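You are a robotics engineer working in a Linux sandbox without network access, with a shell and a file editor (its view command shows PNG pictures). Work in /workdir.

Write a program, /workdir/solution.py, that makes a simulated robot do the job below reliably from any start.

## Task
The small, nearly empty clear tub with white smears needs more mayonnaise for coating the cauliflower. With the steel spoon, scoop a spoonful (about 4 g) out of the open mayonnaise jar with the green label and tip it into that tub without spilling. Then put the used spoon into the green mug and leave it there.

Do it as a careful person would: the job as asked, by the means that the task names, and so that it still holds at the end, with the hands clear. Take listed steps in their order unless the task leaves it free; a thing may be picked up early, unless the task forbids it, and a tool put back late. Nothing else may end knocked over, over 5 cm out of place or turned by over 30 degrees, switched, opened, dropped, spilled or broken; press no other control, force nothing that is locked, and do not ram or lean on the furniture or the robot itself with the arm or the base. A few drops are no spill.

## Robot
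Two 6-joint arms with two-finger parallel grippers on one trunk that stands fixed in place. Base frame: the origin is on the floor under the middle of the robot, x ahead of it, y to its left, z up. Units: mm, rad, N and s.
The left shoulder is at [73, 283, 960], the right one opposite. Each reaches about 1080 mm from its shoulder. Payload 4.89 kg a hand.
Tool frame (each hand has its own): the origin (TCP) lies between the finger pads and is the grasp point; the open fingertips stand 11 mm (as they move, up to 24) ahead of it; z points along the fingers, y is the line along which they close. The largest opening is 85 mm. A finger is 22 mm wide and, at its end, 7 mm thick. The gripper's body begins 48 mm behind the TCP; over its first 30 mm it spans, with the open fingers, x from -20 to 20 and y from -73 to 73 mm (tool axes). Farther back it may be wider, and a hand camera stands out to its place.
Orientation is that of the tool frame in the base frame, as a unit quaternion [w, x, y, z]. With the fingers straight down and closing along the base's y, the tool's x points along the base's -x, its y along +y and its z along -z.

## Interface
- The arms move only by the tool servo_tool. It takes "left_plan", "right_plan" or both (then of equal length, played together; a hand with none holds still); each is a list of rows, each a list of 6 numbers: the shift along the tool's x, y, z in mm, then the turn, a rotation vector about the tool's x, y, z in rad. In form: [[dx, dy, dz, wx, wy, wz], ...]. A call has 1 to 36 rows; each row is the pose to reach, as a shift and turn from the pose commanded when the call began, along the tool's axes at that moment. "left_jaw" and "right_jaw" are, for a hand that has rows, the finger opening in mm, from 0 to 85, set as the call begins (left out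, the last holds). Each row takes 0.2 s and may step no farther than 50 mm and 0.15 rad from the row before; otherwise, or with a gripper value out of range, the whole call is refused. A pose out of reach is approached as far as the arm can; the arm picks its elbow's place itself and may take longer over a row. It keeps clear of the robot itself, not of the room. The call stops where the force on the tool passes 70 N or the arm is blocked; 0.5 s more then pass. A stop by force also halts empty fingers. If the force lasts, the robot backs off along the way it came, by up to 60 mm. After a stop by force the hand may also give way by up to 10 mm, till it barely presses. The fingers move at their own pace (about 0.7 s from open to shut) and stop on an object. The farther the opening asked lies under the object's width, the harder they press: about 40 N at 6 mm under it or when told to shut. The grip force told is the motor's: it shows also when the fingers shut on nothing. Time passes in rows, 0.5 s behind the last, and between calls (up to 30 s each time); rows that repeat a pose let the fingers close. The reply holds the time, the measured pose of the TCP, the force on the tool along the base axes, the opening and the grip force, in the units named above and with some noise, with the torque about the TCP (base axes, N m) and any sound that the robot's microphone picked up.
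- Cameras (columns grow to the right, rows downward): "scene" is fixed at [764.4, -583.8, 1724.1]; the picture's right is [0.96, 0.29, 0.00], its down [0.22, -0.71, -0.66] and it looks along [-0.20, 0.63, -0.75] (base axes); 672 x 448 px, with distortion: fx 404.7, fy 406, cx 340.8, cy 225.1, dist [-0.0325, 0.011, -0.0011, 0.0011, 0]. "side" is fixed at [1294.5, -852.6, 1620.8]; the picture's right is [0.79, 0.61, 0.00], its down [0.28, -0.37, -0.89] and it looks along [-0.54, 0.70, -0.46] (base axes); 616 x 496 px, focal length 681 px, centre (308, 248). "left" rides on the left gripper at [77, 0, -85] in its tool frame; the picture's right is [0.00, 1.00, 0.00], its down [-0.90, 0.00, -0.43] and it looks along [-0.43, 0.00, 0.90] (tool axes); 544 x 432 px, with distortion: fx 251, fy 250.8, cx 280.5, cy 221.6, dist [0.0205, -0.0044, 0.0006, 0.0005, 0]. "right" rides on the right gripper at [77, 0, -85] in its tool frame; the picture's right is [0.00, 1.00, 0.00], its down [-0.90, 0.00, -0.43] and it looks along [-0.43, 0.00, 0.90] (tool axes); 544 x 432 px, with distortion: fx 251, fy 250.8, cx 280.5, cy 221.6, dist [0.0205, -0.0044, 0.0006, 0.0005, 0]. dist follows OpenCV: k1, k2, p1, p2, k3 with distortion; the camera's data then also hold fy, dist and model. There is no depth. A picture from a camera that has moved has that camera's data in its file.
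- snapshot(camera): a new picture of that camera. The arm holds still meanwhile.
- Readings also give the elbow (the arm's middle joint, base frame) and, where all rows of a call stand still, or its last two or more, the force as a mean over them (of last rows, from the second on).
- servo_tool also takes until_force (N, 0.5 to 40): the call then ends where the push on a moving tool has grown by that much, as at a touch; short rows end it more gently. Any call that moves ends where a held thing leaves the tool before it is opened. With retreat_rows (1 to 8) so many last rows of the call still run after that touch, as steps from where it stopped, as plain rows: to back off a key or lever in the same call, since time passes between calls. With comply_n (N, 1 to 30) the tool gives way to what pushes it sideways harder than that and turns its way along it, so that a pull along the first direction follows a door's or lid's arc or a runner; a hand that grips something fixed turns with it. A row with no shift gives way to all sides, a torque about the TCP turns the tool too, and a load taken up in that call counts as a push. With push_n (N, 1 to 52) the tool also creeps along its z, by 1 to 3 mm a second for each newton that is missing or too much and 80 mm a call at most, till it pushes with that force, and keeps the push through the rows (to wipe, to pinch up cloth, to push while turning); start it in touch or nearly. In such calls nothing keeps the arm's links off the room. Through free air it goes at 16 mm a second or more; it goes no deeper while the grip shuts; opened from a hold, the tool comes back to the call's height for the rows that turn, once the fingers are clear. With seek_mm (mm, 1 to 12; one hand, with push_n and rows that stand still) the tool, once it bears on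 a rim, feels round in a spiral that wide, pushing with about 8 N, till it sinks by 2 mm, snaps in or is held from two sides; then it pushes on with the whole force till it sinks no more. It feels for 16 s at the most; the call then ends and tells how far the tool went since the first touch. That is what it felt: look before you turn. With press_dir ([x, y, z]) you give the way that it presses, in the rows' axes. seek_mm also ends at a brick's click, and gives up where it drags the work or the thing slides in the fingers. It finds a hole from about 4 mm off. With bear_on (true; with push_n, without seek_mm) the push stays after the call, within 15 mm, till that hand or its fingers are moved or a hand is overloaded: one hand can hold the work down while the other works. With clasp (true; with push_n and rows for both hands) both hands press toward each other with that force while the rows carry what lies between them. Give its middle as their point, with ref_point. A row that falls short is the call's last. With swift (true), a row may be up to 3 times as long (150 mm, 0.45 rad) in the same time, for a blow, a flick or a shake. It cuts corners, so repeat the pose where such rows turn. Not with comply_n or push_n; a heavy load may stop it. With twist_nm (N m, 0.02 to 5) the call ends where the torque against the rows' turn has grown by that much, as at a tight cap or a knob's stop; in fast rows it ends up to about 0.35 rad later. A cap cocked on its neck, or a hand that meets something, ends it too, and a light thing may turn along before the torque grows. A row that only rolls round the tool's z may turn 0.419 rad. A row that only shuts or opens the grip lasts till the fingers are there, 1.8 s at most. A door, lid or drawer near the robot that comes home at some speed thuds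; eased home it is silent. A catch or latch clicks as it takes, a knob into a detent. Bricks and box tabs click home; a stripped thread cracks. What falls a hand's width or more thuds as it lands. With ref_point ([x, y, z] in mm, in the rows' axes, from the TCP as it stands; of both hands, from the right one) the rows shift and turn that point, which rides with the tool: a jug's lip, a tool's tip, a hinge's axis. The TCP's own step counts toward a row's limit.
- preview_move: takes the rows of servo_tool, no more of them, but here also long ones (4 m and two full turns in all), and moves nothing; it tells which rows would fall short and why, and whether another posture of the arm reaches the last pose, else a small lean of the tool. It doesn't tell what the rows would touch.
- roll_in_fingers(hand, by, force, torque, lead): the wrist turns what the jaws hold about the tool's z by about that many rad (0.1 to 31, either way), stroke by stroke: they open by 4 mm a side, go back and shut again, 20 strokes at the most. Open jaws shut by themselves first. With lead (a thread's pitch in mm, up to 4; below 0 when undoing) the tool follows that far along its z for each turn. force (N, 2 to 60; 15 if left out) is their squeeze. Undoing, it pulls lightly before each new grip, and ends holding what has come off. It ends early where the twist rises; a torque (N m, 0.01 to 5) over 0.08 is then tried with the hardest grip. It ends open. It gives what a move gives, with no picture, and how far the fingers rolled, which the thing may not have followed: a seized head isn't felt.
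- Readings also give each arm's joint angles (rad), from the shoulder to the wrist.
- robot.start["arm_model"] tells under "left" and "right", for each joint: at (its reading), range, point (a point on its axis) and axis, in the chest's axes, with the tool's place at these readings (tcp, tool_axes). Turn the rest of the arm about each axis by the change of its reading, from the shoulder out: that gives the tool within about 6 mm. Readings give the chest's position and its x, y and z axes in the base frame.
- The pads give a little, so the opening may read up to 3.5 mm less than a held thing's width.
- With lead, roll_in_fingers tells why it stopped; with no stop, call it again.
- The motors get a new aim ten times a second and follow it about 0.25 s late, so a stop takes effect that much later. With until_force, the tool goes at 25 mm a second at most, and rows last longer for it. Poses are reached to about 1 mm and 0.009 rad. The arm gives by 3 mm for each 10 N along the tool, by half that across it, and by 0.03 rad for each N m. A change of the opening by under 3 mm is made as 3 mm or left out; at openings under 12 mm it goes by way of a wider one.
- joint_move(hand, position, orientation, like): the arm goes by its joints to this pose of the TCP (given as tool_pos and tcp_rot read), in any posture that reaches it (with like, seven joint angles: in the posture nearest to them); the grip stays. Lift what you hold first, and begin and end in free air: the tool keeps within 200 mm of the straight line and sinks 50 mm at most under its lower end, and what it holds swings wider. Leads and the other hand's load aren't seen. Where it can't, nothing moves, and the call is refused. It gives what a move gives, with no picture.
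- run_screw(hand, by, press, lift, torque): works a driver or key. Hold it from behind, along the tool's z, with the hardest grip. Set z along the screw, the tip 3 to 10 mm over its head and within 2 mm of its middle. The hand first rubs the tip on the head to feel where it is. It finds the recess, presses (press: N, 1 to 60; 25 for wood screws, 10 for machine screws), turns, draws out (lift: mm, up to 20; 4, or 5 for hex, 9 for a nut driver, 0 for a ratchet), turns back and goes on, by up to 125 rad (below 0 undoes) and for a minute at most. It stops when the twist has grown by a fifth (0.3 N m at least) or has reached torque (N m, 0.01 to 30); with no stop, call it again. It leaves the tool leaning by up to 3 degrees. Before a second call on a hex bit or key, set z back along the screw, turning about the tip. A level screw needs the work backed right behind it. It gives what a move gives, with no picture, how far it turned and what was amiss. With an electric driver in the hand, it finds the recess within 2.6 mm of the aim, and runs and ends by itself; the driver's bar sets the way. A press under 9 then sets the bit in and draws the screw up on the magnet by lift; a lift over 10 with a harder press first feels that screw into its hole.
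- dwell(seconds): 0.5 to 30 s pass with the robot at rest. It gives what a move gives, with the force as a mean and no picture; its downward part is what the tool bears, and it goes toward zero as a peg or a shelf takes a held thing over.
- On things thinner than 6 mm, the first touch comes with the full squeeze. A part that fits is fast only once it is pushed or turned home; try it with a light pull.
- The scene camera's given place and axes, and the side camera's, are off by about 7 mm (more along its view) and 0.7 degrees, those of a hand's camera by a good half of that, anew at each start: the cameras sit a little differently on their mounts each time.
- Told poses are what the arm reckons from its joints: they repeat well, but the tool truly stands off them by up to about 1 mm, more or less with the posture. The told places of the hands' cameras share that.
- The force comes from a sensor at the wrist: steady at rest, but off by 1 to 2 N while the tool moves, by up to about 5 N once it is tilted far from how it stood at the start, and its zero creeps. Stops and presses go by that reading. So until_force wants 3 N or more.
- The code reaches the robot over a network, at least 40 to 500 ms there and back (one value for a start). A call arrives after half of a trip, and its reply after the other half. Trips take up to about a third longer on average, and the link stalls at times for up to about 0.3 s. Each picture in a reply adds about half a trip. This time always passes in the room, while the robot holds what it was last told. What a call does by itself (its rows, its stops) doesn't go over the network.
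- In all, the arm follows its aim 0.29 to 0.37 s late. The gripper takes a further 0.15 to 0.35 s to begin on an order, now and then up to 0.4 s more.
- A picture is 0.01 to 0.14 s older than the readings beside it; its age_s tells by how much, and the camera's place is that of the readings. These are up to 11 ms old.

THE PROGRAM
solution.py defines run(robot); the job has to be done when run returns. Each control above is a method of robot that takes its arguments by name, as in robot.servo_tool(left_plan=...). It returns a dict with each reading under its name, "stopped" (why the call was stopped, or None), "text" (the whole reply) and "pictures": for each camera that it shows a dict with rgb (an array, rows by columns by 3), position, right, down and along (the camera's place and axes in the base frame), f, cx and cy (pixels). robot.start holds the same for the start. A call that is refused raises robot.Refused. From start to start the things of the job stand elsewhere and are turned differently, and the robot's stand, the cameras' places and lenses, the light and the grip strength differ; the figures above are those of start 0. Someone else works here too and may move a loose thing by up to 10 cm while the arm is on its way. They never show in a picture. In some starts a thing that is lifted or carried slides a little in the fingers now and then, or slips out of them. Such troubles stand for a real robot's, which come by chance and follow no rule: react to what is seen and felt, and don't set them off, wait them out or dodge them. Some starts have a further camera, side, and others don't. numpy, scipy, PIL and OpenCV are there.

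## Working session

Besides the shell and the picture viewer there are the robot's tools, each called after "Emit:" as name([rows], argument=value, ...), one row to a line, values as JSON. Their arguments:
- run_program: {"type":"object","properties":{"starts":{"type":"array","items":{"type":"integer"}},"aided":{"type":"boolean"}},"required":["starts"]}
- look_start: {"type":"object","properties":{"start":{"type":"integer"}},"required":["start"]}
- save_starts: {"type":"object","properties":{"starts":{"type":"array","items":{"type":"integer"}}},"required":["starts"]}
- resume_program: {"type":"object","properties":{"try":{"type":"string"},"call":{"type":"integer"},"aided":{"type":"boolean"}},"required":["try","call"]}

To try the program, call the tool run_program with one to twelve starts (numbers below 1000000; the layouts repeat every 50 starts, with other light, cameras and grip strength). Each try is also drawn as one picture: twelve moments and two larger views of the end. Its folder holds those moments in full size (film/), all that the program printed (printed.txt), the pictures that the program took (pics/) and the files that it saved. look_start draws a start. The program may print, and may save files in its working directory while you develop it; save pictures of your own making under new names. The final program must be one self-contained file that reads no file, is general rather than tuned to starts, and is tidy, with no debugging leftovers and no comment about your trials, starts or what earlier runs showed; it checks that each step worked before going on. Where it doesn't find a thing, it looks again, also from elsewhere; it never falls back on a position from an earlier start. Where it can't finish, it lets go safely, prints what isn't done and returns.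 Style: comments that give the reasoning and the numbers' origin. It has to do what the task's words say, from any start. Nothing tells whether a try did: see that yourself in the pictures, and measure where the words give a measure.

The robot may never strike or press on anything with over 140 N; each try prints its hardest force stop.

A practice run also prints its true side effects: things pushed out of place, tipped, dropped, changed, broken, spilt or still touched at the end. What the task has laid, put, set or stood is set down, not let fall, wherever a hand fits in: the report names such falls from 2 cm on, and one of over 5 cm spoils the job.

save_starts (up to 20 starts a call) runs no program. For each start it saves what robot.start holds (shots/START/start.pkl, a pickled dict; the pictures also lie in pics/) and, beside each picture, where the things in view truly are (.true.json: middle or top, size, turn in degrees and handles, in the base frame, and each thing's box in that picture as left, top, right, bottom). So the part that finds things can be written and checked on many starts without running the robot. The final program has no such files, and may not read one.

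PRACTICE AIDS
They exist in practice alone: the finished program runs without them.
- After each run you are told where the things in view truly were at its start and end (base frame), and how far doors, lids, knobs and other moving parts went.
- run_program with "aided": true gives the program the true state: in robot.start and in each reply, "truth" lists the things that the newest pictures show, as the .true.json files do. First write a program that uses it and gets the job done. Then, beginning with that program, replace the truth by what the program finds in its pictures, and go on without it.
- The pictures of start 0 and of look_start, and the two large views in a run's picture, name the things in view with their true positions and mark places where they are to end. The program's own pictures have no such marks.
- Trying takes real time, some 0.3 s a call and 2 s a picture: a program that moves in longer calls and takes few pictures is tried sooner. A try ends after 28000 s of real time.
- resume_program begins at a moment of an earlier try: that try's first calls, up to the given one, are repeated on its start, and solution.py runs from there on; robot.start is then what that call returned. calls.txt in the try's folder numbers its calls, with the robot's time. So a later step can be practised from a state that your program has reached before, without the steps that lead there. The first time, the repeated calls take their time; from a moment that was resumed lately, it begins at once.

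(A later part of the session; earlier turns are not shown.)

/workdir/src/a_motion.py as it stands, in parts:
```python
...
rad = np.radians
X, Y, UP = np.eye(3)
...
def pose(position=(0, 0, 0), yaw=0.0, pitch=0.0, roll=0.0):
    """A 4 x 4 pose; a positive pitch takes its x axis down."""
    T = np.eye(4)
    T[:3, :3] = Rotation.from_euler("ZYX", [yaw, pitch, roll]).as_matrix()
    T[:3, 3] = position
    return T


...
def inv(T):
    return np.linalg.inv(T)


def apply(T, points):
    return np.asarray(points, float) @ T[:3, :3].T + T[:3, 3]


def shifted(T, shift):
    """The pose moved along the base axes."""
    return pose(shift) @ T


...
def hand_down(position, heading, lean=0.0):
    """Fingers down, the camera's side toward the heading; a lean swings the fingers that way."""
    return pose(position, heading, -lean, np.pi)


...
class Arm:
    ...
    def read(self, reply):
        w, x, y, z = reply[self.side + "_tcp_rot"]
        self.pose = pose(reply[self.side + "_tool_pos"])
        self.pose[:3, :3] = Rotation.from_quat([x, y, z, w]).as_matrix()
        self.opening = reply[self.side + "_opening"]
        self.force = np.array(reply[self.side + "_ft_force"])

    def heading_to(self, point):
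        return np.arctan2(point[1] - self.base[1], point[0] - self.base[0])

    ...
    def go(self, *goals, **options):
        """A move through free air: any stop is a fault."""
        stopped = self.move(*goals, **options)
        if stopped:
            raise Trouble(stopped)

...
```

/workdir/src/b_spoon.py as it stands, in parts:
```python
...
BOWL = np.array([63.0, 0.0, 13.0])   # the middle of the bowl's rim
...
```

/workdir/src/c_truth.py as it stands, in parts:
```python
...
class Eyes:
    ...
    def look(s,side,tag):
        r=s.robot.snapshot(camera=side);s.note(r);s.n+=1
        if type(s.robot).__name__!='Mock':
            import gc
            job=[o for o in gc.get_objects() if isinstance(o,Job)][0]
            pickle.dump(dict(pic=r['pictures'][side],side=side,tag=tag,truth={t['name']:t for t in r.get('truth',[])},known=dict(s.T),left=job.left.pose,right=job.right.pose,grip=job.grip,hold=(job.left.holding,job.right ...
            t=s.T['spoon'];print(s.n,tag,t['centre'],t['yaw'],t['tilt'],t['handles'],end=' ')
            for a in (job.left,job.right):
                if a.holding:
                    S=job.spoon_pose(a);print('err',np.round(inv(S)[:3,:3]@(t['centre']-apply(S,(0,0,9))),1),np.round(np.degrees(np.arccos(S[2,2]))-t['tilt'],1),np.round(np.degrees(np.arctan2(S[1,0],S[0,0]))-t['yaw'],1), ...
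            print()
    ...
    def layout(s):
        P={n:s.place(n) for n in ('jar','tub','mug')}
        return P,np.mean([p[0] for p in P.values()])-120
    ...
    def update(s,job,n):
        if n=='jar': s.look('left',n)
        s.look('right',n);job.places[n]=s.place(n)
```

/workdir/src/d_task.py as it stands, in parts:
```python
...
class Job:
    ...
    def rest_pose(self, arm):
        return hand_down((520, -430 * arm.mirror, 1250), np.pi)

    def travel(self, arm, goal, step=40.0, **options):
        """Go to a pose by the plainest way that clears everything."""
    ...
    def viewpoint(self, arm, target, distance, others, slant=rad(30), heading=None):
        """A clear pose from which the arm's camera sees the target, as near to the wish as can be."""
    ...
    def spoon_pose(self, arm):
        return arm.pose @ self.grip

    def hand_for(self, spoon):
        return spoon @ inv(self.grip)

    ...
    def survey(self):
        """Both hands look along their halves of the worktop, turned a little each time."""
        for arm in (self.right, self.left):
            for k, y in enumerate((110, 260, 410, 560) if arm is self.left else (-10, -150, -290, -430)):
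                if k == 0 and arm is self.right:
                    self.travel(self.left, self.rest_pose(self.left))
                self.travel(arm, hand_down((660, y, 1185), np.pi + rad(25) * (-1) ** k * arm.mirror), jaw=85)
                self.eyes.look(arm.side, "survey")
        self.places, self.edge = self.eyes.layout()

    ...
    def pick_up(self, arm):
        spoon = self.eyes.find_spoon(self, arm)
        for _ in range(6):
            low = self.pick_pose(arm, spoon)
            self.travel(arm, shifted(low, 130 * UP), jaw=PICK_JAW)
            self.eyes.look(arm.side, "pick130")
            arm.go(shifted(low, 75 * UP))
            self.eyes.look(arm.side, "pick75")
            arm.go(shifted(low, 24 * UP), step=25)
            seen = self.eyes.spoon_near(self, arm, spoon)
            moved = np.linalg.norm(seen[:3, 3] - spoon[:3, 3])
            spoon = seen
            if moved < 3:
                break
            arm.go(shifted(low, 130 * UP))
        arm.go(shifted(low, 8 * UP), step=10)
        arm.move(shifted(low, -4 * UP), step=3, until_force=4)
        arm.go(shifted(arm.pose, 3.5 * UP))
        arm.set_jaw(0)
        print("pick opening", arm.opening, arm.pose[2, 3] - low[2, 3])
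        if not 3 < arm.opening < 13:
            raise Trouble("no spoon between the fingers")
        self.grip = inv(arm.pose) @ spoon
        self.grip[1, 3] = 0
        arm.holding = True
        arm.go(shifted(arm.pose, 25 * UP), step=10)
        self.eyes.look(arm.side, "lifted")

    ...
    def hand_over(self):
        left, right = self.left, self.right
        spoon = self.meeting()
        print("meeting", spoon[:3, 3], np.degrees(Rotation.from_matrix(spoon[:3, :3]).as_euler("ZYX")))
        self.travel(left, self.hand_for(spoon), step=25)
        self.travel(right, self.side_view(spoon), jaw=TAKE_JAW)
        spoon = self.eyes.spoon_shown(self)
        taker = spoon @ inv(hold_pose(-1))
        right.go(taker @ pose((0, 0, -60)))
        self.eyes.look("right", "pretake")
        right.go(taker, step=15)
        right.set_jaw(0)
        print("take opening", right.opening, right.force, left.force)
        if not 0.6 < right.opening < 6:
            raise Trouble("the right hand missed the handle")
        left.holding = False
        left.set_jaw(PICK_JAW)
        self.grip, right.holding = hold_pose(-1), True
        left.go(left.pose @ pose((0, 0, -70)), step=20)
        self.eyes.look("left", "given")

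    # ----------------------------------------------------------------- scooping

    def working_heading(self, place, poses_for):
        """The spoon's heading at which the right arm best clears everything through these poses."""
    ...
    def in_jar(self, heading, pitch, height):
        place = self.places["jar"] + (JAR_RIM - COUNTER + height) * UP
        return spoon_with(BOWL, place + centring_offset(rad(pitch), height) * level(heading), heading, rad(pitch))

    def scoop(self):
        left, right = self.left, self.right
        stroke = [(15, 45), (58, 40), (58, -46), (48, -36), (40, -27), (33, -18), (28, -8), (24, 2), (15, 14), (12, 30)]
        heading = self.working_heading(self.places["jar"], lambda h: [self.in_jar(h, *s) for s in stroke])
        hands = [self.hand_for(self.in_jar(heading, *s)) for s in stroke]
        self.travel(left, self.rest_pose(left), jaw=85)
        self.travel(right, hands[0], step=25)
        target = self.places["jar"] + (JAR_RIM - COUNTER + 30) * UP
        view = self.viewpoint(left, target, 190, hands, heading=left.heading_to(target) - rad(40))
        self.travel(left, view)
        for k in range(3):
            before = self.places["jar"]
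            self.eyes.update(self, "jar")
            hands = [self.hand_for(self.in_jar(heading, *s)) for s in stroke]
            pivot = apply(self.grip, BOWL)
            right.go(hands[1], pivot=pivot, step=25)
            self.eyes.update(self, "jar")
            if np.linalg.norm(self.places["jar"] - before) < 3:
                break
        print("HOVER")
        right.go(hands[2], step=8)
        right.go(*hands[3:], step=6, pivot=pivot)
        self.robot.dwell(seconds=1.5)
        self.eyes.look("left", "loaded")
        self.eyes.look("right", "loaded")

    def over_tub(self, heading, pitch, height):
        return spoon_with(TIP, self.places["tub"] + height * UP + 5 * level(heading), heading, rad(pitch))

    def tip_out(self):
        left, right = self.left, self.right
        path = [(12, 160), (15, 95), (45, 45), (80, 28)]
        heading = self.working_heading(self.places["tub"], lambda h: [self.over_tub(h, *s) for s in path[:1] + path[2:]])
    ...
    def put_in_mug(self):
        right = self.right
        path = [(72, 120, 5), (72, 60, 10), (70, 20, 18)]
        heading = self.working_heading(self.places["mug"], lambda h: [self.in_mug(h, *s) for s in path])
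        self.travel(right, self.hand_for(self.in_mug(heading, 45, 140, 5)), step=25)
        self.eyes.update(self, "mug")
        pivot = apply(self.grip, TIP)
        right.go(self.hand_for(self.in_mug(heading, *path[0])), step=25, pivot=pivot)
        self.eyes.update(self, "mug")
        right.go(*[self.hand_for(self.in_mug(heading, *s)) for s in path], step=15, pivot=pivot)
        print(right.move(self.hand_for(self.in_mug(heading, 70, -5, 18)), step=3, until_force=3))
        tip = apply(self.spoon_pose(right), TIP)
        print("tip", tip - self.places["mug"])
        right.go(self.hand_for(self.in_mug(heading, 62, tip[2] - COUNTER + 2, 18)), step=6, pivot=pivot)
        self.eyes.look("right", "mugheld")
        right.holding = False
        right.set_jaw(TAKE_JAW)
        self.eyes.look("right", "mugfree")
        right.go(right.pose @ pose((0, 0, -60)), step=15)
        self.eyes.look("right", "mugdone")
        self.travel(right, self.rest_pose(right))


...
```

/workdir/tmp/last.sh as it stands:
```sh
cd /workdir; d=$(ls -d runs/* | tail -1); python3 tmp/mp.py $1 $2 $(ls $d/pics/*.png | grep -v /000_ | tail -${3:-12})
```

View /workdir/tmp/m.png

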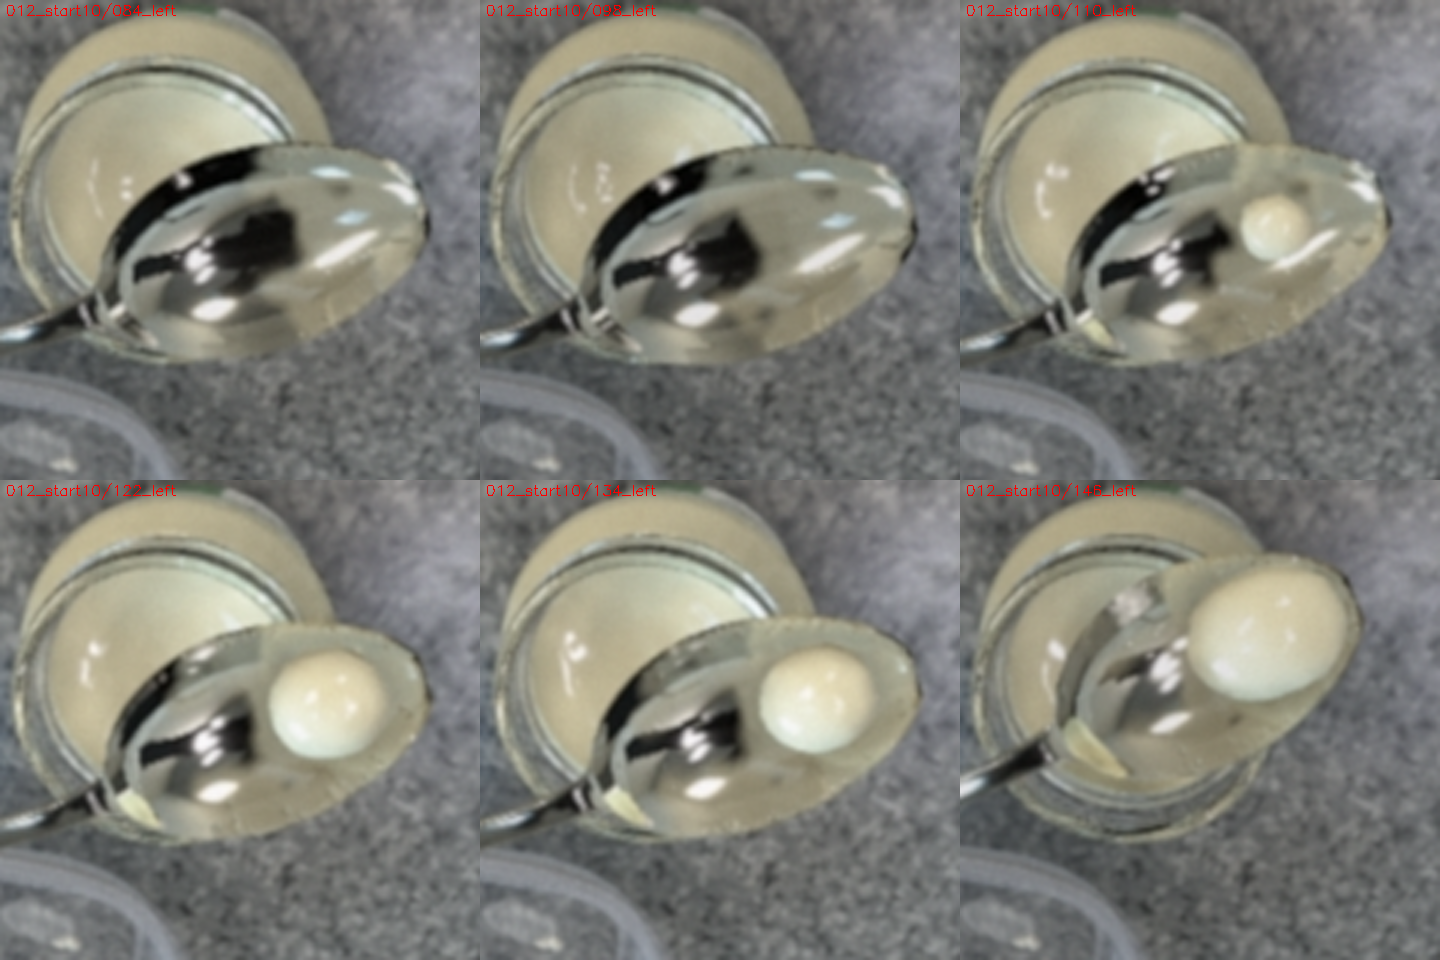

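```bash
cd /workdir && chmod +x tmp/last.sh && python3 - <<'E'
s=open('src/d_task.py').read()
old=s[s.index("        for arm in (self.right, self.left):\n            for k, y"):s.index("        self.places, self.edge = self.eyes.layout()")]
new='''        self.travel(self.left, self.rest_pose(self.left), jaw=85)
        for arm, stations in ((self.right, (30, -90, -210, -330, -450)), (self.left, (80, 200, 320, 440, 560))):
            for k, y in enumerate(stations):
                far = k % 2
                self.travel(arm, hand_down((650 + 70 * far, y, 1185 - 25 * far),
                                           np.pi + rad(22) * (-1) ** k * arm.mirror, -rad(12) * far), jaw=85)
                self.eyes.look(arm.side, "survey")
'''
s=s.replace(old,new)
old=s[s.index("    def scoop(self):"):s.index("    def over_tub(")]
new='''    def scoop(self):
        left, right = self.left, self.right
        stroke = [(5, 35), (58, 36), (58, -35), (48, -30), (40, -26), (33, -18), (28, -8), (24, 2), (15, 14), (5, 35)]
        heading = self.working_heading(self.places["jar"], lambda h: [self.in_jar(h, *s) for s in stroke])
        hands = [self.hand_for(self.in_jar(heading, *s)) for s in stroke]
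        self.travel(left, self.rest_pose(left), jaw=85)
        self.travel(right, hands[0], step=25)
        target = apply(hands[0] @ self.grip, BOWL)
        near = self.viewpoint(left, target, 140, hands[:1], slant=rad(20), heading=left.heading_to(target) - rad(40))
        view = self.viewpoint(left, target, 200, hands, slant=rad(35), heading=left.heading_to(target) - rad(40))
        self.travel(left, near)
        self.eyes.look("left", "bare")
        self.eyes.regrip(self, right)
        self.travel(left, view)
        for k in range(3):
            before = self.places["jar"]
            self.eyes.update(self, "jar")
            hands = [self.hand_for(self.in_jar(heading, *s)) for s in stroke]
            pivot = apply(self.grip, BOWL)
            right.go(hands[1], pivot=pivot, step=25)
            self.eyes.update(self, "jar")
            if np.linalg.norm(self.places["jar"] - before) < 3:
                break
        print("HOVER")
        right.go(hands[2], step=8)
        self.eyes.look("right", "deep")
        right.go(*hands[3:], step=6, pivot=pivot)
        self.travel(left, near)
        self.eyes.look("left", "loaded")
        self.eyes.look("right", "loaded")

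'''
s=s.replace(old,new)
s=s.replace('''            self.eyes.look(arm.side, "pick75")
''','').replace('''            arm.go(shifted(low, 75 * UP))
''','')
s=s.replace('''        self.eyes.look("right", "pretake")
''','')
s=s.replace('''        self.eyes.look("left", "given")
''','''        self.eyes.look("left", "given")
        self.eyes.look("right", "given")
''')
s=s.replace('''        self.eyes.look("right", "mugfree")
''','')
open('src/d_task.py','w').write(s)
s=open('src/c_truth.py').read()
s+='''    def regrip(s,job,arm):
        t=s.T['spoon'];S=job.spoon_pose(arm)
        y,p,r=Rotation.from_matrix(S[:3,:3]).as_euler('ZYX')
        job.grip=inv(arm.pose)@pose(t['centre'],rad(t['yaw']),p+rad(1.5),r)@pose((0,0,-9))
'''
s=s.replace("import gc\n","import gc\n            if 'spoon' not in s.T: s.T['spoon']=dict(centre=[0,0,0],yaw=0,tilt=0,handles=0)\n")
s=s.replace("t=s.T['spoon'];print(","if tag=='survey': return\n            t=s.T['spoon'];print(").replace(",t['handles'],end=' ')",",end=' ')")
open('src/c_truth.py','w').write(s)
E
python3 mock.py 0 | cut -c1-150 | awk 'NR<=40' | grep -v " \[\] \['meeting" ; cat src/a_motion.py src/b_spoon.py src/c_truth.py src/d_task.py > solution.py
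```

```text
0 184s cpu 1.3 gap 41 Trouble('no clear way for the right arm')['put_in_mug:616', 'travel:401'] [('right', array([ 853., -119., 1338.]), 'scoop')] ['m
1 129s cpu 0.8 gap 41 AssertionError(array([-2.74749314e+00, -4.01806187e-01, -8.67388484e-01, -1.02256574e-02,
       -4.90451762e-04, -2.11827845e-01]))['tip_out:594', 'go:212', 'move:193', 'play:202', 'servo_tool:29'] [('right', array([ 769., -113., 1435.]), 
2 90s cpu 0.7 gap 16 Trouble("out of the right arm's reach")['tip_out:591', 'working_heading:547'] [('right', array([ 891.,   92., 1048.]), 'scoop')] 
3 87s cpu 0.9 gap -93 Trouble('no clear way for the left arm')['scoop:581', 'travel:401'] [('right', array([ 336.,  240., 1173.]), 'scoop')] ['meeting
4 93s cpu 0.9 gap 41 Trouble('no clear way for the left arm')['scoop:581', 'travel:401'] [('right', array([ 739.,   34., 1051.]), 'scoop')] ['meeting 
5 89s cpu 0.8 gap 24 Trouble('no clear way for the left arm')['scoop:581', 'travel:401'] [('right', array([ 640.,  179., 1093.]), 'scoop')] ['meeting 
6 87s cpu 0.9 gap -89 Trouble('no clear way for the left arm')['scoop:581', 'travel:401'] [('right', array([ 288.,  124., 1242.]), 'scoop')] ['meeting
7 133s cpu 0.9 gap -12  [('right', array([ 525.,  219., 1424.]), 'scoop')] ['meeting [ 673.76349825  450.         1030.        ] [44.79668188 40.     
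8 87s cpu 0.8 gap -93 Trouble('no clear way for the left arm')['scoop:581', 'travel:401'] [('right', array([ 413.,   56., 1293.]), 'scoop')] ['meeting
9 125s cpu 0.9 gap -71  [('right', array([ 808.,  153., 1272.]), 'scoop')] ['meeting [ 724.7570793  350.        1030.       ] [59.19159023 30.        
10 95s cpu 0.7 gap 41 Trouble("out of the right arm's reach")['tip_out:591', 'working_heading:547'] [('right', array([ 733.,  164., 1011.]), 'scoop')]
11 86s cpu 0.9 gap -96 Trouble('no clear way for the left arm')['scoop:581', 'travel:401'] [('right', array([ 465.,  275., 1387.]), 'scoop')] ['meetin
12 143s cpu 0.9 gap 20  [('right', array([ 455.,  103., 1462.]), 'scoop')] ['meeting [ 722.1150229  350.        1030.       ] [59.31178223 30.        
13 86s cpu 0.9 gap -75 Trouble('no clear way for the left arm')['scoop:581', 'travel:401'] [('right', array([ 552.,  247., 1383.]), 'scoop')] ['meetin
14 85s cpu 0.9 gap -98 Trouble('no clear way for the left arm')['scoop:581', 'travel:401'] [('right', array([ 463.,  132., 1240.]), 'scoop')] ['meetin
15 86s cpu 0.8 gap -88 Trouble('no clear way for the left arm')['scoop:581', 'travel:401'] [('right', array([ 568.,  117., 1296.]), 'scoop')] ['meetin
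16 93s cpu 0.7 gap 15 Trouble("out of the right arm's reach")['tip_out:591', 'working_heading:547'] [('right', array([ 773.,  -66., 1060.]), 'scoop')]
17 97s cpu 0.7 gap 41 Trouble("out of the right arm's reach")['tip_out:591', 'working_heading:547'] [('right', array([ 932.,   80., 1010.]), 'scoop')]
18 95s cpu 0.7 gap 41 Trouble("out of the right arm's reach")['tip_out:591', 'working_heading:547'] [('right', array([ 760.,   58., 1053.]), 'scoop')]
19 209s cpu 1.2 gap 41  [('right', array([ 450., -193., 1219.]), 'tip_out')] ['meeting [ 614.19704115  400.         1030.        ] [6.59520005e+01 3.0
20 105s cpu 0.7 gap 41 Trouble("out of the right arm's reach")['tip_out:591', 'working_heading:547'] [('right', array([ 886.,   23., 1091.]), 'scoop')
21 84s cpu 0.8 gap 34 Trouble("out of the right arm's reach")['tip_out:591', 'working_heading:547'] [('right', array([ 856.,   61., 1304.]), 'scoop')]
22 127s cpu 0.9 gap 41  [('right', array([ 966.,  -36., 1206.]), 'scoop')] ['meeting [ 763.70865761  350.         1030.        ] [57.57592971 30.     
23 237s cpu 1.3 gap -11 AssertionError(array([ 1.16878748e-01, -9.58133341e-01,  3.23845488e-01, -7.56804366e-04,
        4.77997625e-03, -3.18554145e-01]))['put_in_mug:616', 'travel:402', 'go:212', 'move:193', 'play:202', 'servo_tool:29'] [('right', array([ 380.,
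24 185s cpu 1.3 gap 41 Trouble('no clear way for the right arm')['put_in_mug:616', 'travel:401'] [('right', array([ 837., -346., 1405.]), 'scoop')] ['
25 139s cpu 0.9 gap 41  [('right', array([ 607., -283., 1228.]), 'scoop')] ['meeting [ 711.22571016  300.         1030.        ] [ 5.78717014e+01  3.0
26 135s cpu 0.9 gap -31  [('right', array([ 486.,  192., 1418.]), 'scoop')] ['meeting [ 633.9565426  400.        1030.       ] [65.01001777 30.       
27 216s cpu 1.2 gap 41  [('right', array([ 790.,  -33., 1332.]), 'scoop')] ['meeting [ 643.62096932  450.         1030.        ] [ 6.61527454e+01  3.0
28 87s cpu 0.9 gap -93 Trouble('no clear way for the left arm')['scoop:581', 'travel:401'] [('right', array([ 344.,  251., 1191.]), 'scoop')] ['meetin
29 92s cpu 0.9 gap 41 Trouble('no clear way for the left arm')['scoop:581', 'travel:401'] [('right', array([ 937.,   89., 1020.]), 'scoop')] ['meeting
31 164s cpu 1.0 gap 41 AssertionError(array([-1.05201189e+00, -4.77373225e+00, -8.47544291e-01,  3.99070395e-03,
        9.50297003e-03, -1.72252790e-01]))['put_in_mug:616', 'travel:402', 'go:212', 'move:193', 'play:202', 'servo_tool:29'] [('right', array([ 747.,
32 97s cpu 0.7 gap 41 Trouble("out of the right arm's reach")['tip_out:591', 'working_heading:547'] [('right', array([ 783.,  -14., 1030.]), 'scoop')]
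33 123s cpu 0.8 gap 41 Trouble("out of the right arm's reach")['tip_out:591', 'working_heading:547'] [('right', array([ 804.,  -39., 1255.]), 'scoop')
34 98s cpu 0.8 gap 41 Trouble("out of the right arm's reach")['tip_out:591', 'working_heading:547'] [('right', array([ 799.,  129., 1008.]), 'scoop')]
35 87s cpu 0.9 gap 6 Trouble('no clear way for the left arm')['scoop:581', 'travel:401'] [('right', array([ 649.,  295., 1106.]), 'scoop')] ['meeting 
36 103s cpu 0.7 gap 41 Trouble("out of the right arm's reach")['tip_out:591', 'working_heading:547'] [('right', array([ 879.,   -2., 1072.]), 'scoop')
```

```bash
cd /workdir && sed -i "s/^    def regrip(s,job,arm):/    def regrip(s,job,arm):\n        if type(s.robot).__name__=='Mock': return/" src/c_truth.py && python3 mock.py 0 | cut -c1-200 | grep -v "  \[\] \['meeting" | head; cat src/a_motion.py src/b_spoon.py src/c_truth.py src/d_task.py > solution.py
```

```text
(no output)
```

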